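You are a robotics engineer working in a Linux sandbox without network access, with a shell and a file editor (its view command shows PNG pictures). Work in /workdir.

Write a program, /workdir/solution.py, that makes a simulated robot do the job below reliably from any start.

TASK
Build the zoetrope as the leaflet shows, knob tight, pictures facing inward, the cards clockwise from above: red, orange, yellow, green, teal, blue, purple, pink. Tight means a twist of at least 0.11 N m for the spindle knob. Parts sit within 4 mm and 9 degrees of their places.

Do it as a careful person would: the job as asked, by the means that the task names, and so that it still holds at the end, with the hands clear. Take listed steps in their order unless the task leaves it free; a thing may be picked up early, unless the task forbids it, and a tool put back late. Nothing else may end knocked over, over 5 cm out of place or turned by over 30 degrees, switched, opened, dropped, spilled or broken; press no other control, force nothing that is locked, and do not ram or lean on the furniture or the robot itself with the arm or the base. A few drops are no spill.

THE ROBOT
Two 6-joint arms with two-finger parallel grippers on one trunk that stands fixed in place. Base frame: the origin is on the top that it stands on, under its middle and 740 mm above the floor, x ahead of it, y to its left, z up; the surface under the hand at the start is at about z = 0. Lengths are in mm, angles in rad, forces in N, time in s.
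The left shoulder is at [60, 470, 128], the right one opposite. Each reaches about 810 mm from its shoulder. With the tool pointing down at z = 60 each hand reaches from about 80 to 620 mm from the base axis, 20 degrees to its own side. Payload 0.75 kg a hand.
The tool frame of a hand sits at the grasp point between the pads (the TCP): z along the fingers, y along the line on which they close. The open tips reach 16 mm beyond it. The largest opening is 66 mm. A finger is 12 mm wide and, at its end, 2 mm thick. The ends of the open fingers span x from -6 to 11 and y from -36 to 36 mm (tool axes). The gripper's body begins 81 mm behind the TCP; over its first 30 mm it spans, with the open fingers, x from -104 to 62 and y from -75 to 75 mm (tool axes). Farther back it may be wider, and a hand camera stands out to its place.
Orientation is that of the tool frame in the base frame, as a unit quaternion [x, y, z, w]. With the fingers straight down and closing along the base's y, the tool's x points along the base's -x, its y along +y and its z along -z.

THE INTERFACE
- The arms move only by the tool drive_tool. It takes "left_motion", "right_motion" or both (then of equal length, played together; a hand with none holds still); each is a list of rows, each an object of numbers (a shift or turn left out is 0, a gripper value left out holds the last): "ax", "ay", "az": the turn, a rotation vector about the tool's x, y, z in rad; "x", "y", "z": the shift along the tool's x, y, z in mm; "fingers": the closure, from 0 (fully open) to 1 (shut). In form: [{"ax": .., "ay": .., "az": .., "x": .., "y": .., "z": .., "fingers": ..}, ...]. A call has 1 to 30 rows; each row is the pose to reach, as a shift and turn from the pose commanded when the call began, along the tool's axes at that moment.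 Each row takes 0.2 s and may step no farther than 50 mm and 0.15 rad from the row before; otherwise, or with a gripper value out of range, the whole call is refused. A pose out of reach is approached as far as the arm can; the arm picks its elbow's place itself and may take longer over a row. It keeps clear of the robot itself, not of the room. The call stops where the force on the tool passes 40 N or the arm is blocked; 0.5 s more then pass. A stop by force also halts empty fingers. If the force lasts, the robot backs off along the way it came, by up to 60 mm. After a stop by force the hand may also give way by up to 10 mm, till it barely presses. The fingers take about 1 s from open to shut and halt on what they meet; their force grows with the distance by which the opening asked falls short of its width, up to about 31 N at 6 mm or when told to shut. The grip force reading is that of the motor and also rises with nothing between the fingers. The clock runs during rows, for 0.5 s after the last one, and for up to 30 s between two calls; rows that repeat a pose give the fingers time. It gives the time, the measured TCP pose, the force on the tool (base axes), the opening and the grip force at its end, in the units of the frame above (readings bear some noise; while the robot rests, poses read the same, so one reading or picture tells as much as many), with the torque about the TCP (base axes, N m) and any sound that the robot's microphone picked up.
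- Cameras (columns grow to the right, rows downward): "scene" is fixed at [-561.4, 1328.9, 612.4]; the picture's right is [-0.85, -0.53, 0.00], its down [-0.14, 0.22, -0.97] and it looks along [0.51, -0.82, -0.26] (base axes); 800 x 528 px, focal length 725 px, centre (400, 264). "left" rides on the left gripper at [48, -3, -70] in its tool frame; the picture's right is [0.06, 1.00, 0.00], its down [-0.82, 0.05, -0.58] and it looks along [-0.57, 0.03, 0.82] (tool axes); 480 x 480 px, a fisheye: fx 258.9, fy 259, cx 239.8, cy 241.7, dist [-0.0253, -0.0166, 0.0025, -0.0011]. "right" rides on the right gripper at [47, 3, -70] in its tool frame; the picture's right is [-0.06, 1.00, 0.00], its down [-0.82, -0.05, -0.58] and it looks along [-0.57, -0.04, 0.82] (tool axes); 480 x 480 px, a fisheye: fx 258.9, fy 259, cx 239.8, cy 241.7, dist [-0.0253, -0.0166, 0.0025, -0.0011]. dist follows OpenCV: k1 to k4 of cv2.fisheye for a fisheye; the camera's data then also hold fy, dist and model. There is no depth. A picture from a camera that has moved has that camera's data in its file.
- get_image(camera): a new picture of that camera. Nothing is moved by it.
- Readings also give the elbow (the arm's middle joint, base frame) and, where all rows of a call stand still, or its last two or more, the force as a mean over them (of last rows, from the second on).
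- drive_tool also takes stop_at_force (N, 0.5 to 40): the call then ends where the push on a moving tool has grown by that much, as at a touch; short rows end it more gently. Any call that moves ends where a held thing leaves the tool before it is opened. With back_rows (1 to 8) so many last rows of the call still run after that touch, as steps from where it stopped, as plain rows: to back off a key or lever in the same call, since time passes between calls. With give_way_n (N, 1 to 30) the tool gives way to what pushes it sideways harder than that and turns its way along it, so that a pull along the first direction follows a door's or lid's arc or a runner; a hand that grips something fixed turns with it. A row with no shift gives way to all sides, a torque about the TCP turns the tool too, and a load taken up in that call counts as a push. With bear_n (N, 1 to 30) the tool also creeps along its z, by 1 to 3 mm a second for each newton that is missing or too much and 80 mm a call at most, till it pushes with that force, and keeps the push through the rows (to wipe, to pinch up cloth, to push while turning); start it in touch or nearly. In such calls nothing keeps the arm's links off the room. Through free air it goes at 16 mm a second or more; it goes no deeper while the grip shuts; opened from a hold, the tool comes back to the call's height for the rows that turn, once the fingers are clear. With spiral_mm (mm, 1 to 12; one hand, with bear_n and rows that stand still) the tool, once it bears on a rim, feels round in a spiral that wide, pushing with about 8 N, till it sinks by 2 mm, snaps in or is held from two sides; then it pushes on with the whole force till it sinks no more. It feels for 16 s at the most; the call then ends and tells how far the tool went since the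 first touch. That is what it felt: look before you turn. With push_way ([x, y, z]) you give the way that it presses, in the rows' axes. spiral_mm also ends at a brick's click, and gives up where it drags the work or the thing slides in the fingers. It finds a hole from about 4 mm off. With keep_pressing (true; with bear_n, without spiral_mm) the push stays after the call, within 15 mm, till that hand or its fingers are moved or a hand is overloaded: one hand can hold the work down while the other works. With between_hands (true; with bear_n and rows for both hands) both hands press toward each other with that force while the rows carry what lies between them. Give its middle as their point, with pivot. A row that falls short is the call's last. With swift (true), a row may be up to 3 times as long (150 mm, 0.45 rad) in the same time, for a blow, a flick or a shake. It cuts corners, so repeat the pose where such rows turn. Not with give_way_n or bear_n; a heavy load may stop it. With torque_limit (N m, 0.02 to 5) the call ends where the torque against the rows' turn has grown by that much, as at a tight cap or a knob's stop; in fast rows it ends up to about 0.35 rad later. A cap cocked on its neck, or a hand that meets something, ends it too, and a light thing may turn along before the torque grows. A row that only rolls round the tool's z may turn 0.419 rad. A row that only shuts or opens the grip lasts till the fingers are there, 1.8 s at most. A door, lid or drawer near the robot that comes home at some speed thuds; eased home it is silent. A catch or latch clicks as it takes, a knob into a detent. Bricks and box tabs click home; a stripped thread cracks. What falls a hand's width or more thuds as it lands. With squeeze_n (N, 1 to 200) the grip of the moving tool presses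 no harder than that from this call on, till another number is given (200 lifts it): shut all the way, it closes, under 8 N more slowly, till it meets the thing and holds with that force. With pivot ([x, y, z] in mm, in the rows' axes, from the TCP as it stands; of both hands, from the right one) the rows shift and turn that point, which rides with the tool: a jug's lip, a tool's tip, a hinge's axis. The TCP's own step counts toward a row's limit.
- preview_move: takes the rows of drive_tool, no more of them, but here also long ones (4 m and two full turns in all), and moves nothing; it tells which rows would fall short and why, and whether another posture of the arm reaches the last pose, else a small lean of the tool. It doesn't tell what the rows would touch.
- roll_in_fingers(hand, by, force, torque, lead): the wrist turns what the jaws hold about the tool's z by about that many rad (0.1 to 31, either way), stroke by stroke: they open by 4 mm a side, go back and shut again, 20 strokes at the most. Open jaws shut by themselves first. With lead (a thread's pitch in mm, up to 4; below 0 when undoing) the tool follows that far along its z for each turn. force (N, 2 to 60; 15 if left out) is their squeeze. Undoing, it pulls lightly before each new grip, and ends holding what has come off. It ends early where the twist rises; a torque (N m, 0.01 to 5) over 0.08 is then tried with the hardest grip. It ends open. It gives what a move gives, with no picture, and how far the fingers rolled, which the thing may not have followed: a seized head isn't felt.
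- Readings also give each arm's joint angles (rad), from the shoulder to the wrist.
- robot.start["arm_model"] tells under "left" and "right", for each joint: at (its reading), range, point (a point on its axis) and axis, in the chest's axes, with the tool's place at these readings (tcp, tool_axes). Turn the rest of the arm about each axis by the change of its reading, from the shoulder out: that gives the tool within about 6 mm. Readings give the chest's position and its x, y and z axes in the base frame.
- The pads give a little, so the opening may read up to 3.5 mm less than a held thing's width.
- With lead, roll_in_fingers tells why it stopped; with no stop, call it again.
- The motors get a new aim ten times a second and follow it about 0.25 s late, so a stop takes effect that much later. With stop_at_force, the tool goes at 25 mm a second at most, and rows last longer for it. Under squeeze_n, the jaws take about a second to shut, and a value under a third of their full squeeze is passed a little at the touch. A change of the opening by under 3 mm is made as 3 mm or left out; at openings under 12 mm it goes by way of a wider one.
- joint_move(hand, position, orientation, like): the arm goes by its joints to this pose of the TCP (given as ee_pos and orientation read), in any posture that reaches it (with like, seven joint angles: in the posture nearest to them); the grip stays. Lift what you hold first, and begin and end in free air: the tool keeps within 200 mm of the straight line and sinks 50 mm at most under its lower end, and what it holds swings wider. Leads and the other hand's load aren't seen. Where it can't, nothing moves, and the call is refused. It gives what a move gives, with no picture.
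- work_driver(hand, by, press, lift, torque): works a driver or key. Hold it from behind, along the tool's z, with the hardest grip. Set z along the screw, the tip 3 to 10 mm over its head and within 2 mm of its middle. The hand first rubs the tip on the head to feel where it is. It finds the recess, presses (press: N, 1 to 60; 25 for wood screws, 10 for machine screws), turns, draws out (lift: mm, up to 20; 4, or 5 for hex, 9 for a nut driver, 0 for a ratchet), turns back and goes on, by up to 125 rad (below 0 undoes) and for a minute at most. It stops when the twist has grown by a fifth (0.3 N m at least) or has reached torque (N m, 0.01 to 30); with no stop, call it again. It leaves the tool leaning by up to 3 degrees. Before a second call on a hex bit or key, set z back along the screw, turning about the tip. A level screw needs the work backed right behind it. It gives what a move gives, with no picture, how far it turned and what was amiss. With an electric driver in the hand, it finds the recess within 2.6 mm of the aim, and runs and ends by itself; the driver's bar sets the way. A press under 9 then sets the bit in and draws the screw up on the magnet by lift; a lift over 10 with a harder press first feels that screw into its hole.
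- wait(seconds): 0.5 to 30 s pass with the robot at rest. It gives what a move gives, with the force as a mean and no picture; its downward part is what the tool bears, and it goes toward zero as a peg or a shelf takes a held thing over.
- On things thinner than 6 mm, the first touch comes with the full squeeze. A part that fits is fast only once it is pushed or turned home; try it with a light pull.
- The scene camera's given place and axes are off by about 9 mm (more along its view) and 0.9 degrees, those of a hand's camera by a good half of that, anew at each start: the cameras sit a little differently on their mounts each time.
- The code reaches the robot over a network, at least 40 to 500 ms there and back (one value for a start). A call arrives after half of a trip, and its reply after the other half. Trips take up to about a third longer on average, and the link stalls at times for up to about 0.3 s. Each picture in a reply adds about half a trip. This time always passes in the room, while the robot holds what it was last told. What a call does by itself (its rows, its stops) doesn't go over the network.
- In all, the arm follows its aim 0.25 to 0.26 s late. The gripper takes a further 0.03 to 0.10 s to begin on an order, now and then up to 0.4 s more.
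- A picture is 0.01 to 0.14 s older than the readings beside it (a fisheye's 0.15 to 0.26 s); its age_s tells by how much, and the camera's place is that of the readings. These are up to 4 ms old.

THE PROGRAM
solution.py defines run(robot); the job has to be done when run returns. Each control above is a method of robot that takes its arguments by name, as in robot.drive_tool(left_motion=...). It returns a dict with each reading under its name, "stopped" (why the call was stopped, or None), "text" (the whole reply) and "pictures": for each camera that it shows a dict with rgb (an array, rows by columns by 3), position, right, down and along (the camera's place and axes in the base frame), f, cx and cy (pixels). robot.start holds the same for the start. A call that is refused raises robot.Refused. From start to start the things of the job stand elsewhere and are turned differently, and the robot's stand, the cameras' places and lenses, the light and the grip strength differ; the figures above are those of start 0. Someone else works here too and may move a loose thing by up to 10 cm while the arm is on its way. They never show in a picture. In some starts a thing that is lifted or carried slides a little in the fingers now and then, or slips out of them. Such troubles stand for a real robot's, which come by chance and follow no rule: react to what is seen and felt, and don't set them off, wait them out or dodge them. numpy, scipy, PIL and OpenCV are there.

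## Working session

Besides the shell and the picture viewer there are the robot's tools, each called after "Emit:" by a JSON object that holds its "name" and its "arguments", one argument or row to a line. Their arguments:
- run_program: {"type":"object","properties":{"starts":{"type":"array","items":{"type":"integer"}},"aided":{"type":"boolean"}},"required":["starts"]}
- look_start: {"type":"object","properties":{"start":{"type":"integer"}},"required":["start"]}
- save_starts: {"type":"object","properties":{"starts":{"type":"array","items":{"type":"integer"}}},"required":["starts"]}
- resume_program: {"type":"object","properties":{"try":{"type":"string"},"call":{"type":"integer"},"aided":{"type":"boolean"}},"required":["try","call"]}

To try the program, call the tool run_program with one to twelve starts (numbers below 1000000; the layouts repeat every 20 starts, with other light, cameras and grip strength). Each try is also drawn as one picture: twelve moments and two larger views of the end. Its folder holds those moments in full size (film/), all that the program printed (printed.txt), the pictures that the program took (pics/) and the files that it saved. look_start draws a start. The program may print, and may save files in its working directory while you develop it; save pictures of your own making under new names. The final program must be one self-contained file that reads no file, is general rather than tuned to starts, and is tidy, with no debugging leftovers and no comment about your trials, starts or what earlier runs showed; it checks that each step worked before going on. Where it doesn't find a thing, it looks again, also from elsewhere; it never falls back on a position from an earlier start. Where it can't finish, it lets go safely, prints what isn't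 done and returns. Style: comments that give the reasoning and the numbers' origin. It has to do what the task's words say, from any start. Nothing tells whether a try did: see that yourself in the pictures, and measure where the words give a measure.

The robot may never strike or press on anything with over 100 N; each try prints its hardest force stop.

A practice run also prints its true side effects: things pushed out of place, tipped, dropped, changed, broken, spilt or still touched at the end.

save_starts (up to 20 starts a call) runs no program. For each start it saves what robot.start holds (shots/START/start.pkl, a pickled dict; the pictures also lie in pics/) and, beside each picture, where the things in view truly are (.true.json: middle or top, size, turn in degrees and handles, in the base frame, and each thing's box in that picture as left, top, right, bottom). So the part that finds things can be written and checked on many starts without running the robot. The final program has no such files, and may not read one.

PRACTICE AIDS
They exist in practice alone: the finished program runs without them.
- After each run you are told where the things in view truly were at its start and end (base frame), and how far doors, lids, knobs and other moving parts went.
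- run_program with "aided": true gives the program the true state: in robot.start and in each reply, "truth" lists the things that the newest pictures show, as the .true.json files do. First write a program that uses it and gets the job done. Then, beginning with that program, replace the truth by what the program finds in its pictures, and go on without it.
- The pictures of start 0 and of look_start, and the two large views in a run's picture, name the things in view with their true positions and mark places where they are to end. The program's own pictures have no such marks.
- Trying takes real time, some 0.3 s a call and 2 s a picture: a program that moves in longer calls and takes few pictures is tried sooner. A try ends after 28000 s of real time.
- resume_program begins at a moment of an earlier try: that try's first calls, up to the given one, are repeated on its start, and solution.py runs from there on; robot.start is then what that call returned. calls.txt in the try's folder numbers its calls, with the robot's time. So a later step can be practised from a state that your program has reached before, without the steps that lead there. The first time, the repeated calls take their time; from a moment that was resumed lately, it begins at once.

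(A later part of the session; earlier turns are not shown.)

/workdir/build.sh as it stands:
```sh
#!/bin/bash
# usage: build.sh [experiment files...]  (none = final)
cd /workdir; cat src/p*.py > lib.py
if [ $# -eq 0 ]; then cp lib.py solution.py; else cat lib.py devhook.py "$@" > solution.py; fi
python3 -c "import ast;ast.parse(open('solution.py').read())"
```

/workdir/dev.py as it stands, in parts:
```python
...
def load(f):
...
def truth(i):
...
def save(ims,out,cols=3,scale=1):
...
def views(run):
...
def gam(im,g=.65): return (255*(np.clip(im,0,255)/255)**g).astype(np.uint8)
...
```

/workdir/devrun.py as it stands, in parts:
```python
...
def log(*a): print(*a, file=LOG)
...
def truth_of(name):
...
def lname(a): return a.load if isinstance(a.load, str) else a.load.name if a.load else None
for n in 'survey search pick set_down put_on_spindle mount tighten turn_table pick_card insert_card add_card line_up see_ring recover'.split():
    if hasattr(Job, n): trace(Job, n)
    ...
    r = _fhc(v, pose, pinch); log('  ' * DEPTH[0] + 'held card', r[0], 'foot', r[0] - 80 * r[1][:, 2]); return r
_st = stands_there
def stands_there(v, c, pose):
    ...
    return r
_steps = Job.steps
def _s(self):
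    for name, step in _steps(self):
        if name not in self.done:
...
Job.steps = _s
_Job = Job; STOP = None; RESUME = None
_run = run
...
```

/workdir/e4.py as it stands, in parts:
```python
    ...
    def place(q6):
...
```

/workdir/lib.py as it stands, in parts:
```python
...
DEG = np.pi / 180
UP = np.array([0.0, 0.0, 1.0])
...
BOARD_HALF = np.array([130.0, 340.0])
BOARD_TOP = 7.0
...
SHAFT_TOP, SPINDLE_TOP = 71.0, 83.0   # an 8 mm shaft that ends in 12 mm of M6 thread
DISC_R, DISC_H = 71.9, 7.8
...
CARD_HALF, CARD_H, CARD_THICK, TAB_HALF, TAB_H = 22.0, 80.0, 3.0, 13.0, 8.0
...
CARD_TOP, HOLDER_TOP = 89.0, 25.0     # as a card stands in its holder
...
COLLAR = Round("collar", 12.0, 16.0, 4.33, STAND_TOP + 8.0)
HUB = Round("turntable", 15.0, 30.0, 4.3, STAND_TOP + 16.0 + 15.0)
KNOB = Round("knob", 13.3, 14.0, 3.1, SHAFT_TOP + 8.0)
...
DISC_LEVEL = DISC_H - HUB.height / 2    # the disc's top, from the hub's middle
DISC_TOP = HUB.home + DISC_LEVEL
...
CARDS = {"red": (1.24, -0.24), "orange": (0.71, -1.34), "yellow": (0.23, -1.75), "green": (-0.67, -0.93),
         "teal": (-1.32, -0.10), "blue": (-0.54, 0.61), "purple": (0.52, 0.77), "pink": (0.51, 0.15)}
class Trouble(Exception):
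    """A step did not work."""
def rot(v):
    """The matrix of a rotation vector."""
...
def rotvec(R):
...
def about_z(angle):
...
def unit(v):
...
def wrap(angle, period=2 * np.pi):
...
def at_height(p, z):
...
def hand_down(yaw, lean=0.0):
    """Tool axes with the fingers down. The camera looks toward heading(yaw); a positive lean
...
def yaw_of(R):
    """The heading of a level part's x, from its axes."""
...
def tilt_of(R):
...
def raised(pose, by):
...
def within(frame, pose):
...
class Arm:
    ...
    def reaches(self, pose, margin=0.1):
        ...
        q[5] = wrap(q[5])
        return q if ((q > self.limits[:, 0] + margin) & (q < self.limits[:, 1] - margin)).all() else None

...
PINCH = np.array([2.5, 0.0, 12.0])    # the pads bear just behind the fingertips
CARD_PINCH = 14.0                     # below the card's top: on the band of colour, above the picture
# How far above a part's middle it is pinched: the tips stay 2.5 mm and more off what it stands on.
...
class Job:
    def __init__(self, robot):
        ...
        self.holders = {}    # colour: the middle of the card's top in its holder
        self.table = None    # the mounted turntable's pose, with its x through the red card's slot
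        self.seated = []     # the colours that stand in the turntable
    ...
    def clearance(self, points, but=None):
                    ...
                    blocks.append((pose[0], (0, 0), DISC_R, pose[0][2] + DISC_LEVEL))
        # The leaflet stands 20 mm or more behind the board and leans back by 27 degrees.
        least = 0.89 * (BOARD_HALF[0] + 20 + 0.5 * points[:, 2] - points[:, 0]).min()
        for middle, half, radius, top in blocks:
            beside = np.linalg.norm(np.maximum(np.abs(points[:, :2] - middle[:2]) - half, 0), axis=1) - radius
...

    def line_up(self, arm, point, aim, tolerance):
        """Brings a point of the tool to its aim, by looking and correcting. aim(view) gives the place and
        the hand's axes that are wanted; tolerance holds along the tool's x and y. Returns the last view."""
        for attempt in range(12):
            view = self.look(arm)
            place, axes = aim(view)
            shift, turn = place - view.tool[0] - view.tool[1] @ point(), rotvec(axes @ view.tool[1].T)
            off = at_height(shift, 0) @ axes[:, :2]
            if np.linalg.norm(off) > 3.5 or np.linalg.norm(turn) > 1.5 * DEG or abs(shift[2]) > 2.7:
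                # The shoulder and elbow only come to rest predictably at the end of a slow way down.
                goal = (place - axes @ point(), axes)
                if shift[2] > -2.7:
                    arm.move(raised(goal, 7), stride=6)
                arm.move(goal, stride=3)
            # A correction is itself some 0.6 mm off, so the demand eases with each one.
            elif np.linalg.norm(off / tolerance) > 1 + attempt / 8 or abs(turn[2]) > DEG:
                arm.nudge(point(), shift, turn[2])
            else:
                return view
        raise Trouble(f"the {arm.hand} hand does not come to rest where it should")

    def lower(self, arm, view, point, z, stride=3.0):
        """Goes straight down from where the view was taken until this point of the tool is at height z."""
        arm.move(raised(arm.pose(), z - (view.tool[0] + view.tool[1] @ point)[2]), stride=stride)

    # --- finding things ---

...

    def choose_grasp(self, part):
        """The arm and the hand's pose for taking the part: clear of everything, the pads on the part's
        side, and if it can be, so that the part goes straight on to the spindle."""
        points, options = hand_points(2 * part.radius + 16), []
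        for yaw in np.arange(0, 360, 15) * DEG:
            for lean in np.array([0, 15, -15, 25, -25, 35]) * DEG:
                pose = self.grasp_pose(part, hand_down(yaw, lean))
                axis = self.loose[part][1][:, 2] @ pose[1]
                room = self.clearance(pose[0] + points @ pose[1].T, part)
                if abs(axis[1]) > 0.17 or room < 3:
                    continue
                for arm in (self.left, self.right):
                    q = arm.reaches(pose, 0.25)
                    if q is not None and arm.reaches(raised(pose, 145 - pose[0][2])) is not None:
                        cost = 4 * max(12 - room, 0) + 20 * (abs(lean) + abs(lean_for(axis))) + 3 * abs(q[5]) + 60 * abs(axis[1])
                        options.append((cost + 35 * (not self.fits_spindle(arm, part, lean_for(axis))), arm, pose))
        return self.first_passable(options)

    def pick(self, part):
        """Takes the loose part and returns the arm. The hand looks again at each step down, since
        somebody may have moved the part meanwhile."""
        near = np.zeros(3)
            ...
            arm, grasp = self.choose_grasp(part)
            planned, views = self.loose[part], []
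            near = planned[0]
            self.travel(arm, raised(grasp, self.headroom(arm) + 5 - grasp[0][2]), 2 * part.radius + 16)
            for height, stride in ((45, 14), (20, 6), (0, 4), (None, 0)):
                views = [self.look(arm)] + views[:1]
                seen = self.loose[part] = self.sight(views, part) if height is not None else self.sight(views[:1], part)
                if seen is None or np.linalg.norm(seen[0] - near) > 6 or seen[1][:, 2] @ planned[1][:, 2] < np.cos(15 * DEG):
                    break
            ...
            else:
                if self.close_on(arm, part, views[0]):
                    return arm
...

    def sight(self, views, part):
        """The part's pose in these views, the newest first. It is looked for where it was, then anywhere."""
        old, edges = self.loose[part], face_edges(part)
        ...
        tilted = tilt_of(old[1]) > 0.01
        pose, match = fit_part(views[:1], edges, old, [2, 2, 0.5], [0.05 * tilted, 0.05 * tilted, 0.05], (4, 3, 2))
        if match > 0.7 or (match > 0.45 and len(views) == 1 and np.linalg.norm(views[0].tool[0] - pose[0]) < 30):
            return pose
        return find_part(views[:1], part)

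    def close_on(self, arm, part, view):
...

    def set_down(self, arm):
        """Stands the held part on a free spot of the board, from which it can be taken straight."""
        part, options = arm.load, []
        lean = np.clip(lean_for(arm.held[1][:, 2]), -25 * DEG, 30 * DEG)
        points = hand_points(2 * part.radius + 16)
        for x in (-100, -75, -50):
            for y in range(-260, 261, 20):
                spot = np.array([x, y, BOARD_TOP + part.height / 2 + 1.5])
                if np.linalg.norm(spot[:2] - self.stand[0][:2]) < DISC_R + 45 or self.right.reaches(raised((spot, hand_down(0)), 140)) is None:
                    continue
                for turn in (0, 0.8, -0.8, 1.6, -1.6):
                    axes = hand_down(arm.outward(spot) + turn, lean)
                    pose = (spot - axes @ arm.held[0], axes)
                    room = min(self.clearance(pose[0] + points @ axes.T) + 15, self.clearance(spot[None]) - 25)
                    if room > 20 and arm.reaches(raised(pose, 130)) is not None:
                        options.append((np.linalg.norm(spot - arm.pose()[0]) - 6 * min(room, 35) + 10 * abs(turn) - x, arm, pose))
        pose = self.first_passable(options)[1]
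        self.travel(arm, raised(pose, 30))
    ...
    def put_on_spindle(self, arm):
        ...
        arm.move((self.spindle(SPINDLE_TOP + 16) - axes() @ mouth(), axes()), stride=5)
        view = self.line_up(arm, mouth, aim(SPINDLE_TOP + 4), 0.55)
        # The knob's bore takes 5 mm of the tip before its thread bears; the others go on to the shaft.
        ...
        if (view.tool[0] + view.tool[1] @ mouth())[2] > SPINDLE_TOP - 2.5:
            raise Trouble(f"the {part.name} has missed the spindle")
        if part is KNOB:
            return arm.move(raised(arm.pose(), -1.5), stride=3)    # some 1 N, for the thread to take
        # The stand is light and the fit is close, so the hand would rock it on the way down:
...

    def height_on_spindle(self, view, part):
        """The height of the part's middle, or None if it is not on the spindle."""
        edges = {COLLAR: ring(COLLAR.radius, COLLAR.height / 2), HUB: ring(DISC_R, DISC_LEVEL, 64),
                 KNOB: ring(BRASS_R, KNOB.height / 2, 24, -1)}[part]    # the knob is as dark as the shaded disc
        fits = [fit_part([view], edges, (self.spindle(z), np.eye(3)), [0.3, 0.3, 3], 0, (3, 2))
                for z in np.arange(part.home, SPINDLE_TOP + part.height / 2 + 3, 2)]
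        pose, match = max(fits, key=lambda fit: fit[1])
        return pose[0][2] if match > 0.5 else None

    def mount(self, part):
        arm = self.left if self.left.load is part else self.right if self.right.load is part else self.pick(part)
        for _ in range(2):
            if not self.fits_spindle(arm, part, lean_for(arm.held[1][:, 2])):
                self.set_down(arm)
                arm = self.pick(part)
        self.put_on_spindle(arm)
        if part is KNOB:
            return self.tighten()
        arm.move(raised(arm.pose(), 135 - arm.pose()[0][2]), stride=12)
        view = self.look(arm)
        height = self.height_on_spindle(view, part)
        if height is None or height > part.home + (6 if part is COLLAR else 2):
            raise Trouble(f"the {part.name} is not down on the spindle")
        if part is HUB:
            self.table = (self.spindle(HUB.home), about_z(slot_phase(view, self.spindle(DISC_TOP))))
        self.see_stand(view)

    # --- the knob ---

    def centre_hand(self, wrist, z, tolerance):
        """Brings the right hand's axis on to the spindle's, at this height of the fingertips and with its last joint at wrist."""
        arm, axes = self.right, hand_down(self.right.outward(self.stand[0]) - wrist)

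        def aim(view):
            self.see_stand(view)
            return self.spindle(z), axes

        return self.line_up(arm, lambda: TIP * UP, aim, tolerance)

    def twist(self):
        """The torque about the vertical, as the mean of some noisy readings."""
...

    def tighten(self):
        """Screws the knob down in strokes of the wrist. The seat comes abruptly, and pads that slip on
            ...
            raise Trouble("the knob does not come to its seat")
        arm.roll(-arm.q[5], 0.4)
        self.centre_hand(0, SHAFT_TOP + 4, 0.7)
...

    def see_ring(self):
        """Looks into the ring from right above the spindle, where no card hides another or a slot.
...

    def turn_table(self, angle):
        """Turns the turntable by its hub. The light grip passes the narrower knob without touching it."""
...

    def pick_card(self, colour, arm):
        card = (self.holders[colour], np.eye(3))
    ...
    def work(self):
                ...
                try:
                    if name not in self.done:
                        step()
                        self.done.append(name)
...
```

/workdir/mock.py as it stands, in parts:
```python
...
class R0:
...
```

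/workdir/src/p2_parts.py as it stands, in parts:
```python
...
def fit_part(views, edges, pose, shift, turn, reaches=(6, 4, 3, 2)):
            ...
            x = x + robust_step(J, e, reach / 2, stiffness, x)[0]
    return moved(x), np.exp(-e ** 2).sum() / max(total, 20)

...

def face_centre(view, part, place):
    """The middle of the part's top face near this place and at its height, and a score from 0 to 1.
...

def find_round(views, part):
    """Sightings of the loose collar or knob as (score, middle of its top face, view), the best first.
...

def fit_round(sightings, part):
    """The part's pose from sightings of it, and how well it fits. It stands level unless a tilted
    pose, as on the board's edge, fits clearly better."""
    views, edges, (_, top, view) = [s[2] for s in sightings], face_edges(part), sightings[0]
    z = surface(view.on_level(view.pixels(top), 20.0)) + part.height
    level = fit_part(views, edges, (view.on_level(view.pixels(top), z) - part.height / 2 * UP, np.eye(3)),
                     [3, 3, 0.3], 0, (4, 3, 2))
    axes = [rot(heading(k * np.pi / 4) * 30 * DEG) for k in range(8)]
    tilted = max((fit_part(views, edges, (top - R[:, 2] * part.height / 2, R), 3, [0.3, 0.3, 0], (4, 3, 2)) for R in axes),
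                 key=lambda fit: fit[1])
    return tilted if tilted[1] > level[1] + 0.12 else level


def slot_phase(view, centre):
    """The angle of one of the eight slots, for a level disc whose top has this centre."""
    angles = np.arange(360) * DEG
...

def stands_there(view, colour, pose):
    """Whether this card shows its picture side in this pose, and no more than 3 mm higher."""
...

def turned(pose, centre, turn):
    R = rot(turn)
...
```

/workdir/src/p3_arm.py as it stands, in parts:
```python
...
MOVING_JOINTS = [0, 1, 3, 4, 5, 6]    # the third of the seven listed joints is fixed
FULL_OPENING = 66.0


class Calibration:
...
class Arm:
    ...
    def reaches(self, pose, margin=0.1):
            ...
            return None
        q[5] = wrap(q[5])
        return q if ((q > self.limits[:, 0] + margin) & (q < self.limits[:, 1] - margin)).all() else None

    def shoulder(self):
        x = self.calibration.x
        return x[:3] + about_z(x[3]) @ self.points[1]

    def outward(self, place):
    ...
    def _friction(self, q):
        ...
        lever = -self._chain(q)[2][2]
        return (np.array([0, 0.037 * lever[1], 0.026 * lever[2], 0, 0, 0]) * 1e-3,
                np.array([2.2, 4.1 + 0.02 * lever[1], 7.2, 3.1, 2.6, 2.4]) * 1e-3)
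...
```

View /workdir/v/a.png

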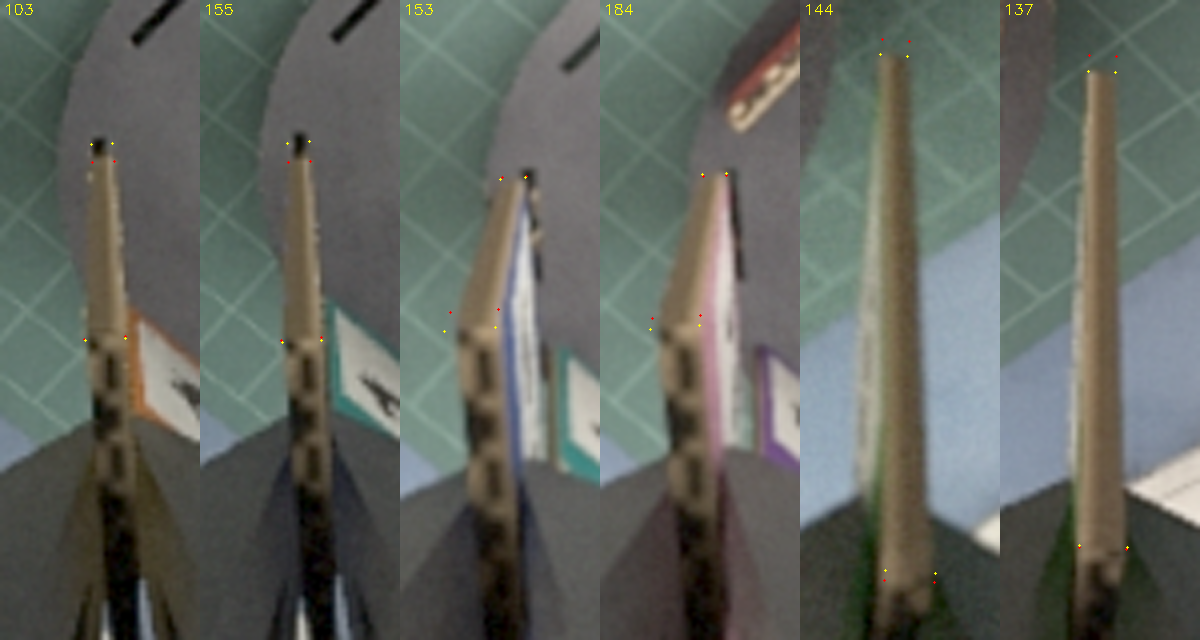

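```bash
cd /workdir && cp -r src /tmp/src_022 && python3 - <<'E'
def sub(f,a,b,n=1):
    s=open(f).read(); assert s.count(a)>=1,(f,a); assert n==0 or s.count(a)==n,(s.count(a),a); open(f,'w').write(s.replace(a,b))
def between(f,a,b,new):
    s=open(f).read(); i=s.index(a); j=s.index(b,i); open(f,'w').write(s[:i]+new+s[j:])
P='src/p2_parts.py'
sub(P,'''    return moved(x), np.exp(-e ** 2).sum() / max(total, 20)''',
'''    # An edge fits within a pixel, or from close by within the 0.6 mm that the knob's flutes are deep.
    allowed = max(1, 0.6 * views[0].focal[0] / np.linalg.norm(views[0].p - pose[0]))
    return moved(x), np.exp(-(e / allowed) ** 2).sum() / max(total, 20)''')
between(P,'def face_centre(','def find_round(','''def tipped(place):
    """The axes that a loose part may have here, other than upright: tipped outward over the board's edge."""
    outside = at_height(place[:2] - np.clip(place[:2], 10 - BOARD_HALF, BOARD_HALF - 10), 0)
    return [rot(np.cross(UP, unit(outside)) * angle * DEG) for angle in (25, 40) if 0 < np.linalg.norm(outside) < 35]


def face_centre(view, part, place):
    """The middle of the part's top face near this place and at its height, and a score from 0 to 1.
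    Brightness does not tell the parts apart, as the black knob may glint. The ring round the middle
    does: the collar's bore is darker than its face, the knob's brass is brighter."""
    steps = np.arange(-12, 12.1, 0.75)
    places = place + np.stack(np.meshgrid(steps, steps, 0.0), -1).reshape(-1, 3)
    red = np.log(view.soft[..., 0] + 10)
    sign, radius = (1, 3.8) if part is KNOB else (-1, 3.2)
    score = 0.0
    for axes in [np.eye(3)] + tipped(place):
        middle, face = (np.sort(sign * view.at(red, places[:, None] + ring(r, 0, 12)[:, 0] @ axes.T), 1) for r in (radius, 7.8))
        score = np.maximum(score, middle[:, :6].mean(1) - face[:, -3:].mean(1))
    best = places[score.argmax()]
    return best, min(score.max() / 0.2, 1) * view.sees(best)


''')
between(P,'def fit_round(','def slot_phase(','''def fit_round(sightings, part):
    """The part's pose from sightings of it, and how well it fits. It is taken to stand upright unless
    a tipped pose fits clearly better."""
    views, edges, (_, top, view) = [s[2] for s in sightings], face_edges(part), sightings[0]

    def fit(under, axes, shift, turn):
        middle = view.on_level(view.pixels(top), under + part.height) - axes[:, 2] * part.height / 2
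        return fit_part(views, edges, (middle, axes), shift, turn, (4, 3, 2))

    level = fit(surface(view.on_level(view.pixels(top), 20.0)), np.eye(3), [3, 3, 0.3], 0)
    fits = [fit(BOARD_TOP / 2, axes, [3, 3, 1.5], [0.15, 0.15, 0]) for axes in tipped(top)]
    return max([level] + [f for f in fits if f[1] > level[1] + 0.12], key=lambda f: f[1])


''')
between(P,'def stands_there(','def turned(','''def card_height(view, colour, seat):
    """How far this card stands above its seat, or None if its picture side does not show there.
    The slot lets a card lean by up to 6 degrees, about the disc's top."""
    mouth = seat[0] - seat[1][:, 2] * (CARD_H - TAB_H)
    poses = [turned(raised(seat, up), mouth, seat[1][:, 1] * lean * DEG) for lean in (0, -3, 3, -6, 6) for up in (0, 4)]
    fits = [fit_part([view], panel_edges(), pose, [0.4, 0.4, 3], 0, (3, 2)) for pose in poses
            if card_front(view, colour, pose[0][None], pose[1])[0] > 0.3]
    return max(fits, key=lambda fit: fit[1])[0][0][2] - seat[0][2] if fits else None


''')
A='src/p3_arm.py'
sub(A,'''np.array([0, 0.037 * lever[1], 0.026 * lever[2], 0, 0, 0]) * 1e-3,''','''np.array([0, 37, 26, 33, 20, 0]) * lever * 1e-6,''')
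sub(A,'''        q[5] = wrap(q[5])
        return q if''','''        q[5] = wrap(q[5])
        # The robot does not mind the room, and a wall stands close beside a shoulder. So neither the
        # elbow nor the wrist, 186 mm behind the TCP, goes much farther out than the shoulder's own housing.
        side = np.sign(self.points[1, 1])
        if max(side * UPPER_ARM * np.sin(q[1]) * np.sin(out), side * (pose[0] - 186 * pose[1][:, 2] - shoulder)[1]) > 85:
            return None
        return q if''')
sub(A,'FULL_OPENING = 66.0\n','FULL_OPENING = 66.0\nUPPER_ARM = 305.0\n')
E
./build.sh devrun.py; cat > t29.py <<'E'
from t25 import *
import time
# survey detection of the round parts in all logged runs
for run in sys.argv[1:]:
    D=pickle.load(open(f'runs/{run}/views.pkl','rb')); o=np.r_[D[0]['truth']['zoetrope kit board']['centre'][:2],0]
    V=[one(d) for d in D[:9] if d['located']]; out=run
    for part in (COLLAR,KNOB):
        T=[t for n,t in D[8]['truth'].items() if part.name in n]; t0=time.time(); p=find_part(V,part)
        if T: out+=' | %s %s'%(part.name,'None' if p is None else '%s tilt %.0f/%d'%(p[0]-np.array(T[0]['centre'])+o,tilt_of(p[1])/DEG,T[0]['tilt']))
        else: out+=' | %s unseen %s'%(part.name,p and p[0])
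    print(out,'%.1fs'%(time.time()-t0))
E
python3 t29.py 022_start{0,1,2,4,6,7,8,12}; ls -d runs/013*; python3 - <<'E'
from t25 import *
D=pickle.load(open('runs/022_start12/views.pkl','rb'))
for i in (18,19,20,24,27): print(fit_part([one(D[i])],face_edges(KNOB),(np.array([-67.5,-4.3,14]),np.eye(3)),[2,2,.5],0,(4,3,2))[1],find_part([one(D[i])],KNOB))
E
```

```text
022_start0 | collar [-0.  -0.2 -0.1] tilt 0/0 | knob [-0.8  0.8  2.1] tilt 33/33 0.5s
022_start1 | collar [-0.1  0.1 -0.2] tilt 0/0 | knob [ 0.1 -0.1  0. ] tilt 0/0 0.5s
022_start2 | collar [ 0.1 -0.2  0.1] tilt 0/0 | knob [ 0.1 -0.  -0. ] tilt 0/0 0.5s
022_start4 | collar [-0.  -0.  -0.7] tilt 25/26 | knob [ 0.1  0.1 -0. ] tilt 0/0 0.5s
022_start6 | collar [ 0.  -0.2 -0. ] tilt 0/0 | knob [0.3 1.4 1.2] tilt 41/40 0.5s
022_start7 | collar [ 0.4 -0.3 -0.2] tilt 0/0 | knob [ 0.  -0.1  0.1] tilt 0/0 0.5s
022_start8 | collar [ 0.1 -0.7  0.1] tilt 0/0 | knob [-0.1 -0.1 -0. ] tilt 0/0 0.5s
022_start12 | collar [ 0.2  0.3 -0.2] tilt 0/0 | knob [ 0.2 -0.1  0. ] tilt 0/0 0.5s
runs/013_start20
runs/013_start21
runs/013_start22
runs/013_start23
runs/013_start24
runs/013_start25
runs/013_start26
runs/013_start27
runs/013_start28
runs/013_start29
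0.6452444223856675 (array([-67.9,  -4. ,  14. ]), array([[ 1., -0.,  0.],
       [ 0.,  1., -0.],
       [-0.,  0.,  1.]]))
0.5973296530736923 (array([-67.9,  -4. ,  14. ]), array([[ 1.,  0., -0.],
       [-0.,  1., -0.],
       [ 0.,  0.,  1.]]))
0.5057313867940983 None
0.4604371042347709 None
0.560840395099751 (array([-67.9,  -4. ,  14. ]), array([[ 1.,  0., -0.],
       [-0.,  1.,  0.],
       [ 0., -0.,  1.]]))
```

```bash
cd /workdir && cat > ed.py <<'E'
def sub(f,a,b,n=1):
    s=open(f).read(); assert s.count(a)>=1,(f,a); assert n==0 or s.count(a)==n,(s.count(a),a); open(f,'w').write(s.replace(a,b))
def between(f,a,b,new):
    s=open(f).read(); i=s.index(a); j=s.index(b,i) if b else len(s); open(f,'w').write(s[:i]+new+s[j:])
H,V,P,A,J=['/workdir/src/'+n for n in 'p0_head.py p1_view.py p2_parts.py p3_arm.py p4_job.py'.split()]
E
python3 - <<'E'
from ed import *
between(P,'def face_edges(','def turntable_edges(','''def face_edges(part):
    """The top face of a round part, about the part's middle. Its side is left out: that mirrors the ground.
    The knob's dark rim fades in the hand's shadow, so its brass ring counts for as much."""
    top = part.height / 2
    inner = ring(BRASS_R, top, 42, -1) if part is KNOB else ring(part.hole, top, 18, -1)
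    return np.vstack([ring(part.radius, top, 42), inner])


''')
E
./build.sh devrun.py; python3 t29.py 022_start{0,4,6,12} 013_start2{0,1,2,3,4,5,6,7,8,9}; python3 - <<'E'
from t25 import *
D=pickle.load(open('runs/022_start12/views.pkl','rb'))
for i in (18,19,20,24,27): print(fit_part([one(D[i])],face_edges(KNOB),(np.array([-67.5,-4.3,14]),np.eye(3)),[2,2,.5],0,(4,3,2))[1],find_part([one(D[i])],KNOB) is not None)
D=pickle.load(open('runs/022_start6/views.pkl','rb'))
for i in (0,2,3,6,8,13,14,19,20,22,25):
    p=find_part([one(D[i])],KNOB); print(i,p and (p[0],p[1][:,2]*57))
E
```

```text
022_start0 | collar [-0.  -0.2 -0.1] tilt 0/0 | knob [-0.6  0.4  1.1] tilt 31/33 0.5s
022_start4 | collar [-0.  -0.  -0.7] tilt 25/26 | knob [ 0.1  0.1 -0. ] tilt 0/0 0.5s
022_start6 | collar [ 0.  -0.2 -0. ] tilt 0/0 | knob [0.4 1.5 1.2] tilt 41/40 0.5s
022_start12 | collar [ 0.2  0.3 -0.2] tilt 0/0 | knob [ 0.2 -0.1  0.1] tilt 0/0 0.5s
013_start20 | collar [-0.  -0.2  0. ] tilt 0/0 | knob [-0.9  0.7  2.3] tilt 33/33 0.5s
013_start21 | collar [-0.4  0.1 -0.2] tilt 0/0 | knob [ 0.  -0.2  0. ] tilt 0/0 0.5s
013_start22 | collar [ 0.1 -0.  -0.1] tilt 0/0 | knob [ 0.1 -0.   0. ] tilt 0/0 0.6s
013_start23 | collar [-0.2 -0.3 -0.1] tilt 0/0 | knob [0.  0.1 0.1] tilt 0/0 0.6s
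013_start24 | collar [0.3 0.  0. ] tilt 27/26 | knob [-0. -0.  0.] tilt 0/0 0.5s
013_start25 | collar [ 0.2  0.2 -0.1] tilt 0/0 | knob [ 0.1 -0.1  0. ] tilt 0/0 0.5s
013_start26 | collar [ 0.  -0.2  0.1] tilt 0/0 | knob None 0.6s
013_start27 | collar [ 0.3 -0.3 -0.2] tilt 0/0 | knob [-0.1 -0.1  0.1] tilt 0/0 0.5s
013_start28 | collar [ 0.  -0.8  0.1] tilt 0/0 | knob [-0.2 -0.2 -0. ] tilt 0/0 0.6s
013_start29 | collar [ 0.1 -0.1 -0. ] tilt 0/0 | knob [-0.1  0.1 -0. ] tilt 0/0 0.5s
0.7290134357729905 True
0.7079819424403601 True
0.6449880691637621 True
0.6100661504723752 True
0.6940659279168465 True
0 None
2 None
3 (array([-135.6,   57.5,   12.2]), array([-37.3,  -0.4,  43.1]))
6 None
8 None
13 None
14 None
19 None
20 (array([-136.1,   55.3,   12.1]), array([-36.7,   0.7,  43.6]))
22 (array([-135.7,   56.4,   11. ]), array([-36.5,  -0.8,  43.8]))
25 (array([-136.9,   54.3,   12.1]), array([-35.7,   0.8,  44.5]))
```

```bash
cd /workdir && python3 - <<'E'
from ed import *
between(A,"        # The robot does not mind the room","        return q if ((q > self.limits",
'''        # The robot does not mind the room, and a wall stands some 180 mm to the right of its right shoulder.
        elbow, wrist = UPPER_ARM * np.sin(q[1]) * np.sin(out), pose[0][1] - HAND_LENGTH * pose[1][1, 2] - shoulder[1]
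        if self.hand == "right" and min(elbow, wrist) < -95:
            return None
''')
sub(A,'UPPER_ARM = 305.0\n','UPPER_ARM, HAND_LENGTH = 305.0, 186.0    # shoulder to elbow, and wrist to TCP\n')
sub(J,'CARD_PINCH = 14.0                     # below the card\'s top: on the band of colour, above the picture',
      'CARD_PINCH = 18.0                     # below the card\'s top; any deeper, the fingers would meet the next card')
sub(J,'''        self.table = None    # the mounted''','''        self.threaded = []   # the round parts that have been put on the spindle
        self.table = None    # the mounted''')
sub(J,'''        # The leaflet stands 20 mm or more behind the board and leans back by 27 degrees.
        least = 0.89 * (BOARD_HALF[0] + 20 + 0.5 * points[:, 2] - points[:, 0]).min()
''','''        # The leaflet stands 20 mm or more behind the board, somewhere along it, and leans back by 27 degrees.
        least = np.maximum(0.89 * (BOARD_HALF[0] + 20 + 0.5 * points[:, 2] - points[:, 0]), np.abs(points[:, 1]) - BOARD_HALF[1]).min()
''')
between(J,'    def line_up(','    def lower(','''    def line_up(self, arm, point, aim, tolerance):
        """Brings a point of the tool to its aim, by looking and correcting. aim(view) gives the place and the
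        hand's axes that are wanted. tolerance is how far the point may stay off along the tool's x and y, and
        how far too high. Returns the last view."""
        lead, moved = np.zeros(3), False
        for attempt in range(14):
            view = self.look(arm)
            place, axes = aim(view)
            shift, turn = place - view.tool[0] - view.tool[1] @ point(), rotvec(axes @ view.tool[1].T)
            off = at_height(shift, 0) @ axes[:, :2]
            ease = 1 + attempt / 8    # a correction is itself some 0.6 mm off, so the demand eases with each one
            lead, moved = lead + moved * np.clip(shift, -4, 4) / 2, False
            if np.linalg.norm(off) > 3.5 or np.linalg.norm(turn) > 1.5 * DEG * ease or not -tolerance[2] < shift[2] < 2.7:
                # The shoulder and elbow only come to rest predictably at the end of a slow way down.
                # What such a move leaves is partly made up for in the next.
                goal, moved = (place + lead - axes @ point(), axes), True
                if shift[2] > -5:
                    arm.move(raised(goal, 8), stride=6)
                arm.move(goal, stride=3)
            elif np.linalg.norm(off / tolerance[:2]) > ease or abs(turn[2]) > DEG * ease:
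                arm.nudge(point(), shift, turn[2])
            else:
                return view
        raise Trouble(f"the {arm.hand} hand does not come to rest where it should")

''')
between(J,'    def choose_grasp(','    def pick(','''    def choose_grasp(self, part):
        """The arm and the hand's pose for taking the part: clear of everything, the pads on the part's side,
        its face in the camera's view, and if it can be, so that the part goes straight on to the spindle."""
        own, options = hand_points(2 * part.radius + 16), []
        middle, axis = self.loose[part][0], self.loose[part][1][:, 2]
        for yaw in np.arange(0, 360, 15) * DEG:
            for lean in np.r_[np.array([0, 15, -15, 25, -25, 35]) * DEG, -lean_for(axis @ hand_down(yaw))]:
                pose = self.grasp_pose(part, hand_down(yaw, lean))
                points, up = pose[0] + own @ pose[1].T, axis @ pose[1]
                room = min(self.clearance(points, part), points[own[:, 2] < -50, 2].min() - BOARD_TOP - 5)
                to_camera = unit(pose[0] + pose[1] @ self.right.mount[1] - middle)
                if abs(up[1]) > 0.17 or room < 3 or to_camera @ axis < np.cos(60 * DEG):
                    continue
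                for arm in (self.left, self.right):
                    q = arm.reaches(pose, 0.25)
                    if q is not None and arm.reaches(raised(pose, 145 - pose[0][2])) is not None:
                        cost = 4 * max(12 - room, 0) + 20 * (abs(lean) + abs(lean_for(up))) + 3 * abs(q[5]) + 60 * abs(up[1])
                        options.append((cost + 35 * (not self.fits_spindle(arm, part, lean_for(up))), arm, pose))
        return self.first_passable(options)

''')
sub(J,'''        pose, match = fit_part(views[:1], edges, old, [2, 2, 0.5], [0.05 * tilted, 0.05 * tilted, 0.05], (4, 3, 2))
        if match > 0.7 or (match > 0.45 and len(views) == 1 and np.linalg.norm(views[0].tool[0] - pose[0]) < 30):
            return pose
        return find_part(views[:1], part)
''','''        pose, match = fit_part([view], edges, old, [2, 2, 0.5 + tilted], [0.05 * tilted, 0.05 * tilted, 0.05], (4, 3, 2))
        between_fingers = np.linalg.norm(view.tool[0] - pose[0]) < 45    # they hide and shade it
        return pose if match > (0.45 if between_fingers else 0.7) else find_part([view], part)
''')
sub(J,'''    def sight(self, views, part):
        """The part's pose in these views, the newest first. It is looked for where it was, then anywhere."""''','''    def sight(self, view, part):
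        """The part's pose in this view, or None. It is looked for where it was, then anywhere."""''')
sub(J,'''            planned, views = self.loose[part], []
''','''            planned = self.loose[part]
''')
sub(J,'''                views = [self.look(arm)] + views[:1]
                seen = self.loose[part] = self.sight(views, part) if height is not None else self.sight(views[:1], part)
''','''                view = self.look(arm)
                seen = self.loose[part] = self.sight(view, part)
''')
sub(J,'self.close_on(arm, part, views[0])','self.close_on(arm, part, view)')
between(J,'    def set_down(','        pose = self.first_passable(options)[1]','''    def set_down(self, arm):
        """Stands the held part on a free spot of the board, from which it can be taken straight."""
        part, options = arm.load, []
        lean = np.clip(lean_for(arm.held[1][:, 2]), -30 * DEG, 30 * DEG)
        points, radius = hand_points(2 * part.radius + 16), DISC_R - 10 if part is HUB else 25
        for x in (-100, -75, -50):
            for y in range(-260, 261, 20):
                spot = np.array([x, y, BOARD_TOP + part.height / 2 + 1.5])
                if np.linalg.norm(spot[:2] - self.stand[0][:2]) < DISC_R + 45 or self.right.reaches(raised((spot, hand_down(0)), 140)) is None:
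                    continue
                for turn in (0, 0.8, -0.8, 1.6, -1.6, 2.4, -2.4):
                    axes = hand_down(arm.outward(spot) + turn, lean)
                    pose = (spot - axes @ arm.held[0], axes)
                    room = min(self.clearance(pose[0] + points @ axes.T) + 15, self.clearance(spot[None]) - radius)
                    if room > 20 and arm.reaches(raised(pose, 130)) is not None:
                        options.append((np.linalg.norm(spot - arm.pose()[0]) - 6 * min(room, 35) + 10 * abs(turn) - x, arm, pose))
''')
sub(J,'aim(SPINDLE_TOP + 4), 0.55)','aim(SPINDLE_TOP + 4), (0.55, 0.55, 5))')
sub(J,'''            raise Trouble(f"the {part.name} has missed the spindle")
''','''            raise Trouble(f"the {part.name} has missed the spindle")
        self.threaded.append(part)
''')
sub(J,'''        self.look(arm)
        arm.release(2 * part.radius + 14)
''','''        arm.relax()
        arm.release(2 * part.radius + 14)
        arm.move(raised(arm.pose(), 135 - arm.pose()[0][2]), stride=12)
''')
between(J,'    def height_on_spindle(','    # --- the knob ---','''    def height_on_spindle(self, view, part):
        """The height of the middle of a part that has been put on the spindle."""
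        edges = {COLLAR: ring(COLLAR.radius, COLLAR.height / 2), HUB: ring(DISC_R, DISC_LEVEL, 64),
                 KNOB: ring(BRASS_R, KNOB.height / 2, 24, -1)}[part]    # the knob is as dark as the shaded disc
        fits = [fit_part([view], edges, (self.spindle(z), np.eye(3)), [0.3, 0.3, 3], 0, (3, 2))
                for z in np.arange(part.home, SPINDLE_TOP + part.height / 2 + 3, 2)]
        pose, match = max(fits, key=lambda fit: fit[1])
        if match < 0.5:
            raise Trouble(f"the {part.name} does not show on the spindle")
        return pose[0][2]

    def fetch(self, part):
        """Returns the arm that holds the part so that it can go on the spindle."""
        arm = self.left if self.left.load is part else self.right if self.right.load is part else self.pick(part)
        for _ in range(2):
            if not self.fits_spindle(arm, part, lean_for(arm.held[1][:, 2])):
                self.set_down(arm)
                arm = self.pick(part)
        return arm

    def mount(self, part):
        arm = self.right
        if part in self.threaded:    # an earlier attempt got that far: the part is still there, or it has come off
            self.travel(arm, (self.spindle(135), hand_down(arm.outward(self.stand[0]))), 2 * part.radius + 14)
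            self.threaded.remove(part)
            self.height_on_spindle(self.look(arm), part)
            self.threaded.append(part)
        else:
            arm = self.fetch(part)
            self.put_on_spindle(arm)
        if part is KNOB:
            self.screw_down()
            return self.tighten()
        view = self.look(arm)
        height = self.height_on_spindle(view, part)
        if height > part.home + (6 if part is COLLAR else 2):    # the small collar shows its height less well
            self.work_down(part, height)
            raise Trouble(f"the {part.name} is not down on the spindle")
        if part is HUB:
            self.table = (self.spindle(HUB.home), about_z(slot_phase(view, self.spindle(DISC_TOP))))
        self.see_stand(view)

    def work_down(self, part, height):
        """Frees a part that hangs on the shaft, with a twist and a light push."""
        arm = self.right
        self.travel(arm, (self.spindle(135), hand_down(arm.outward(self.stand[0]))), 2 * part.radius + 14)
        self.centre_hand(0, height + PINCH_HEIGHT[part] - 3, 0.7)
        arm.grip(0, 15)
        place, axes = arm.pose()
        arm.move((place - min(height - part.home, 8) * UP, about_z(0.4) @ axes), stride=2)
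        arm.grip(2 * part.radius + 14)

''')
sub(J,'lambda: TIP * UP, aim, tolerance)','lambda: TIP * UP, aim, (tolerance, tolerance, 2.7))')
between(J,'    def tighten(','        arm.roll(-arm.q[5], 0.4)','''    def screw_down(self):
        """Screws the knob down in strokes of the wrist. The seat comes abruptly, and pads that slip on
        it would drag the light stand along, so the strokes are slow and end on the torque."""
        arm, reach, stopped = self.right, 2.6, None
        for _ in range(15):    # the thread takes six turns
            if arm.load is None:
                height = self.height_on_spindle(self.look(arm), KNOB)
                if stopped and height < KNOB.home + 1.2:
                    return
                arm.roll(-reach - arm.q[5], 0.4)
                self.centre_hand(-reach, max(height - 4.5, SHAFT_TOP + 4), 0.7)
                arm.grip(0)
            stopped = arm.roll(reach - arm.q[5], 0.1, torque_limit=0.06)
            arm.release(2 * KNOB.radius + 12)
        raise Trouble("the knob does not come to its seat")

    def tighten(self):
        """Turns the seated knob on in small steps, each with a reading of the twist at rest."""
        arm = self.right
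''')
between(J,'    def see_ring(','    def turn_table(','''    def see_ring(self, yaw=-50 * DEG):
        """Looks into the ring from right above the spindle, where no card hides another or a slot."""
        arm, axes = self.right, hand_down(yaw, -12 * DEG)
        self.travel(arm, (self.spindle(265) - axes @ arm.mount[1], axes), FULL_OPENING)
        view = self.look(arm)
        self.see_stand(view)
        view.hidden = finger_mask(view, arm.mount, arm.width)
        return view

    def ring_heights(self, colours):
        """For each of these cards, how far it stands above its seat, or None if it does not show its
        picture inward there. What the first look misses is looked for once more."""
        heights = dict.fromkeys(colours)
        for yaw in (-50 * DEG, -20 * DEG):
            if None in heights.values():
                view = self.see_ring(yaw)
                heights.update({c: card_height(view, c, self.seat(c)) for c in colours if heights[c] is None})
        return heights

''')
between(J,'    def pick_card(',None,'''    def pick_card(self, colour, arm, card):
        """Draws the card that stands in this pose out of its slot."""
        axes = self.card_hand(arm, card)
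        place = card[0] - CARD_PINCH * UP
        self.travel(arm, (place + 55 * UP - axes @ PINCH, axes), 20)
        self.look(arm)
        arm.move((place + 26 * UP - axes @ PINCH, axes), stride=8)
        view = self.line_up(arm, lambda: PINCH, lambda view: (place, axes), (1.2, 0.7, 2.7))
        if not 0.8 < arm.grip(0) < 3.6:
            arm.release(20)
            raise Trouble(f"the fingers have missed the {colour} card")
        held = within(view.tool, card)
        up = unit(held[1][:, 2] * [1, 0, 1])
        normal = np.array([0, np.sign(held[1][1, 0]), 0])
        arm.load, arm.held = colour, (held[0] * [1, 0, 1], np.c_[normal, np.cross(up, normal), up])
        arm.move(raised(arm.pose(), 26), stride=5)

    def insert_card(self, arm, seat, depth):
        """Stands the held card in a slot of this depth. seat(view) gives the pose that the card has there."""
        def foot():
            return arm.held[0] - arm.held[1][:, 2] * CARD_H

        def over_slot(view, height, outside=0.0):
            top, own = seat(view)
            return top + own @ [outside, 0, depth - CARD_H] + height * UP, about_z(yaw_of(own)) @ arm.held[1].T

        def hand_at(place, axes):
            return place - axes @ foot(), axes

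        # The card is measured just beside the slot, where nothing wooden lies behind its edge.
        self.travel(arm, hand_at(*over_slot(None, 30, 16)))
        view = self.look(arm)
        if arm.width < 0.8:
            raise Trouble(f"the {arm.load} card has slipped out of the fingers")
        arm.held = fit_held_card(view, arm.held, PINCH)
        arm.move(hand_at(*over_slot(view, 25, 3)), hand_at(*over_slot(None, 14)), stride=5)
        view = self.line_up(arm, foot, lambda view: over_slot(view, 4), (1.1, 0.45, 5))
        bottom = over_slot(None, -depth)[0][2]
        self.lower(arm, view, foot(), bottom - 1.5)
        view = self.look(arm)
        if (view.tool[0] + view.tool[1] @ foot())[2] > bottom + 2.5:
            raise Trouble(f"the {arm.load} card has missed its slot")
        arm.release(16)
        arm.move(raised(arm.pose(), 35), stride=8)

    def add_card(self, colour):
        def seat(view):
            if view is not None:
                self.see_stand(view)
            return self.seat(colour)

        top = self.holders[colour]
        arm = self.left if top[1] > self.stand[0][1] else self.right
        if colour not in self.seated:
            if not self.seated:    # any slot will do for the first card
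                self.table = (self.table[0], about_z(STATION[arm.hand] + wrap(yaw_of(self.table[1]) - STATION[arm.hand], np.pi / 4)))
            if arm.load is None:
                self.present(colour, arm)
                self.pick_card(colour, arm, (top, np.eye(3)))
            self.insert_card(arm, seat, TAB_H)
            self.seated.append(colour)
        height = self.ring_heights([colour])[colour]
        if height is None:
            raise Trouble(f"the {colour} card does not show in its slot")
        if height > 3:    # it is drawn out, for the next attempt to put it in anew
            self.pick_card(colour, arm, raised(self.seat(colour), height))
            self.seated.remove(colour)
            raise Trouble(f"the {colour} card is not down in its slot")

    def check_ring(self):
        amiss = [colour for colour, height in self.ring_heights(CARDS).items() if height is None or height > 4]
        if amiss:
            raise Trouble("these cards do not show in their places: " + ", ".join(amiss))

    # --- the whole ---

    def steps(self):
        yield "survey", self.survey
        yield COLLAR.name, lambda: self.mount(COLLAR)
        yield "room for the turntable", self.make_room
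        yield HUB.name, lambda: self.mount(HUB)
        yield KNOB.name, lambda: self.mount(KNOB)
        for colour in CARDS:
            yield colour + " card", lambda: self.add_card(colour)
        yield "last check", self.check_ring

    def recover(self):
        """Takes the hands straight up out of whatever went wrong."""
        for arm in (self.left, self.right):
            if arm.load is not None and (arm.width < 0.8 or arm.load in self.threaded):
                arm.release(40)
            if arm.pose()[0][2] < self.headroom(arm) - 5:
                arm.move(raised(arm.pose(), 30), stride=6)

    def work(self):
        """Each step is tried up to six times, and takes up where its last attempt ended."""
        for name, step in self.steps():
            for attempts_left in range(5, -1, -1):
                try:
                    if name not in self.done:
                        step()
                        self.done.append(name)
                except Trouble:
                    self.recover()
                    if not attempts_left:
                        raise

    def leave(self, arm):
        """Puts down what the hand still holds, and takes the hand clear."""
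        for _ in range(3):
            try:
                if arm.load in CARDS:
                    self.insert_card(arm, lambda view: (self.holders[arm.load], np.eye(3)), HOLDER_TOP + CARD_H - CARD_TOP)
                elif arm.load is not None:
                    self.set_down(arm)
                return self.park(arm)
            except Trouble:
                self.recover()


def run(robot):
    job = Job(robot)
    try:
        job.work()
    except (Trouble, robot.Refused) as trouble:
        print(f"Stopped: {trouble}. Not done:", ", ".join(name for name, _ in job.steps() if name not in job.done))
    else:
        print("The zoetrope is built.")
    job.leave(job.left)
    job.leave(job.right)
''')
s=open('devrun.py').read()
i=s.index('_st = stands_there'); j=s.index('_steps = Job.steps')
s=s[:i]+'''_st = card_height
def card_height(v, c, pose):
    r = _st(v, c, pose); log('  ring', c, r and '%.1f' % r, truth_of(c)); return r
'''+s[j:]
s=s.replace("mount tighten turn_table","mount screw_down work_down tighten turn_table").replace("if name not in self.done:\n            if name == STOP","if name not in self.done and not LAST[0]:\n            if name == STOP").replace("def _s(self):\n","LAST = [False]\ndef _s(self):\n")
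s=s.replace("_Job = Job;","_work = Job.work\ndef _w(self):\n    try: _work(self)\n    finally: LAST[0] = True\nJob.work = _w\n_Job = Job;")
open('devrun.py','w').write(s)
sub('sm.py',"r'ring \\w+ False'","r'ring \\w+ None'")
E
./build.sh devrun.py; python3 -m pyflakes lib.py 2>/dev/null; cat > /tmp/a.py <<'E'
import sys; sys.path.insert(0,'/workdir')
from mock import *
from dev import truth
np.set_printoptions(precision=1,suppress=True,linewidth=200)
for i in range(20):
    j=job(i); T=truth(i); o=np.r_[T['zoetrope kit board']['centre'][:2],0]
    j.stand=(np.array([10,0,25.]),np.eye(3)); j.holders={c:np.array(t['centre'])-o+[0,0,40] for c in CARDS for t in [truth(1)[c+' picture card']] for o in [np.array([348,-49,0])]}
    T.setdefault('spindle knob',dict(centre=[470,-397,10],tilt=32))
    for p in(COLLAR,HUB,KNOB):
        t=[t for n,t in T.items() if p.name in n][0]; c=np.array(t['centre'])-o; R=np.eye(3)
        if t['tilt']>5: R=rot(unit(rotvec(tipped(c)[0]))*t['tilt']*DEG)
        j.loose[p]=(c,R)
    j.first_passable=lambda O: sorted(O,key=lambda o:o[0])
    out=''
    for p in(COLLAR,HUB,KNOB):
        O=j.choose_grasp(p); out+=' | %s %d'%(p.name,len(O))
        if O: c,a,(P,R)=O[0]; out+=' %s c%.0f yaw %.0f lean %.0f'%(a.hand[0],c,np.degrees(np.arctan2(-R[0,1],R[1,1])),-lean_for(UP@R)/DEG)
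    print(i,out,[a.reaches(PARKED[a.hand]) is not None for a in(j.left,j.right)],[j.right.reaches((np.array(p,float),hand_down(y*DEG))) is not None for p,y,_ in SURVEY['right']], [j.right.reaches((j.spindle(265)-hand_down(y*DEG,-12*DEG)@j.right.mount[1],hand_down(y*DEG,-12*DEG))) is not None for y in(-50,-20,-80)])
E
python3 /tmp/a.py 2>&1 | sed 's/True/1/g;s/False/0/g'
```

```text
0  | collar 129 r c0 yaw 60 lean 0 | turntable 126 l c11 yaw -45 lean -15 | knob 10 r c37 yaw -90 lean 32 [1, 1] [1, 1, 1, 1] [1, 1, 1]
1  | collar 162 r c0 yaw 75 lean 0 | turntable 134 l c11 yaw -60 lean -15 | knob 83 r c1 yaw 45 lean 0 [1, 1] [1, 1, 1, 1] [1, 1, 1]
2  | collar 199 r c0 yaw 75 lean 0 | turntable 120 l c11 yaw -45 lean -15 | knob 89 r c0 yaw 60 lean 0 [1, 1] [1, 1, 1, 1] [1, 1, 1]
3  | collar 139 r c0 yaw 75 lean 0 | turntable 119 l c10 yaw -45 lean -15 | knob 69 r c2 yaw 60 lean 0 [1, 1] [1, 1, 1, 1] [1, 1, 1]
4  | collar 29 r c13 yaw 180 lean 26 | turntable 123 l c11 yaw -60 lean -15 | knob 0 [1, 1] [1, 1, 1, 1] [1, 1, 1]
5  | collar 120 r c0 yaw 75 lean 0 | turntable 130 l c11 yaw -60 lean -15 | knob 101 r c0 yaw 60 lean 0 [1, 1] [1, 1, 1, 1] [1, 1, 1]
6  | collar 131 r c0 yaw 60 lean 0 | turntable 130 l c11 yaw -60 lean -15 | knob 58 r c20 yaw -0 lean -35 [1, 1] [1, 1, 1, 1] [1, 1, 1]
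7  | collar 237 r c0 yaw 75 lean 0 | turntable 141 l c11 yaw -60 lean -15 | knob 73 r c0 yaw 45 lean 0 [1, 1] [1, 1, 1, 1] [1, 1, 1]
8  | collar 134 r c0 yaw 75 lean 0 | turntable 130 l c11 yaw -60 lean -15 | knob 2 r c33 yaw 180 lean 0 [1, 1] [1, 1, 1, 1] [1, 1, 1]
9  | collar 107 r c0 yaw 60 lean 0 | turntable 121 l c11 yaw -60 lean -15 | knob 15 r c18 yaw -30 lean 0 [1, 1] [1, 1, 1, 1] [1, 1, 1]
10  | collar 143 r c0 yaw 60 lean 0 | turntable 118 l c11 yaw -45 lean -15 | knob 7 r c22 yaw 90 lean -44 [1, 1] [1, 1, 1, 1] [1, 1, 1]
11  | collar 116 r c0 yaw 60 lean 0 | turntable 115 l c11 yaw -45 lean -15 | knob 42 r c3 yaw -15 lean 0 [1, 1] [1, 1, 1, 1] [1, 1, 1]
12  | collar 226 r c0 yaw 75 lean 0 | turntable 118 l c11 yaw -30 lean -15 | knob 61 r c3 yaw -0 lean 0 [1, 1] [1, 1, 1, 1] [1, 1, 1]
13  | collar 150 r c0 yaw 75 lean 0 | turntable 121 l c11 yaw -60 lean -15 | knob 72 r c3 yaw -0 lean 0 [1, 1] [1, 1, 1, 1] [1, 1, 1]
14  | collar 29 r c12 yaw 180 lean 23 | turntable 129 l c11 yaw -60 lean -15 | knob 37 r c2 yaw -0 lean 0 [1, 1] [1, 1, 1, 1] [1, 1, 1]
15  | collar 202 r c0 yaw 75 lean 0 | turntable 128 l c11 yaw -60 lean -15 | knob 76 r c0 yaw 30 lean 0 [1, 1] [1, 1, 1, 1] [1, 1, 1]
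16  | collar 134 r c0 yaw 75 lean 0 | turntable 135 l c11 yaw -45 lean -15 | knob 5 r c29 yaw -165 lean 0 [1, 1] [1, 1, 1, 1] [1, 1, 1]
17  | collar 172 r c0 yaw 75 lean 0 | turntable 132 l c11 yaw -60 lean -15 | knob 224 r c0 yaw 75 lean 0 [1, 1] [1, 1, 1, 1] [1, 1, 1]
18  | collar 224 r c0 yaw 90 lean 0 | turntable 127 l c11 yaw -60 lean -15 | knob 209 r c0 yaw 75 lean 0 [1, 1] [1, 1, 1, 1] [1, 1, 1]
19  | collar 164 r c0 yaw 75 lean 0 | turntable 109 l c11 yaw -45 lean -15 | knob 2 r c36 yaw 180 lean 0 [1, 1] [1, 1, 1, 1] [1, 1, 1]
```

```bash
cd /workdir && cat > /tmp/b.py <<'E'
import sys; sys.path.insert(0,'/workdir')
from dev import *
ims=[load('shots/2/pics/000_scene')['rgb'][0:260,140:400],load('shots/2/pics/000_scene')['rgb'][0:260,430:690],load('shots/10/pics/000_scene')['rgb'][0:260,370:630],load('shots/14/pics/000_scene')['rgb'][0:260,120:380]]
save([gam(i,.55) for i in ims],'v/a.png',4,1.3)
E
python3 /tmp/b.py
```

```text
(no output)
```

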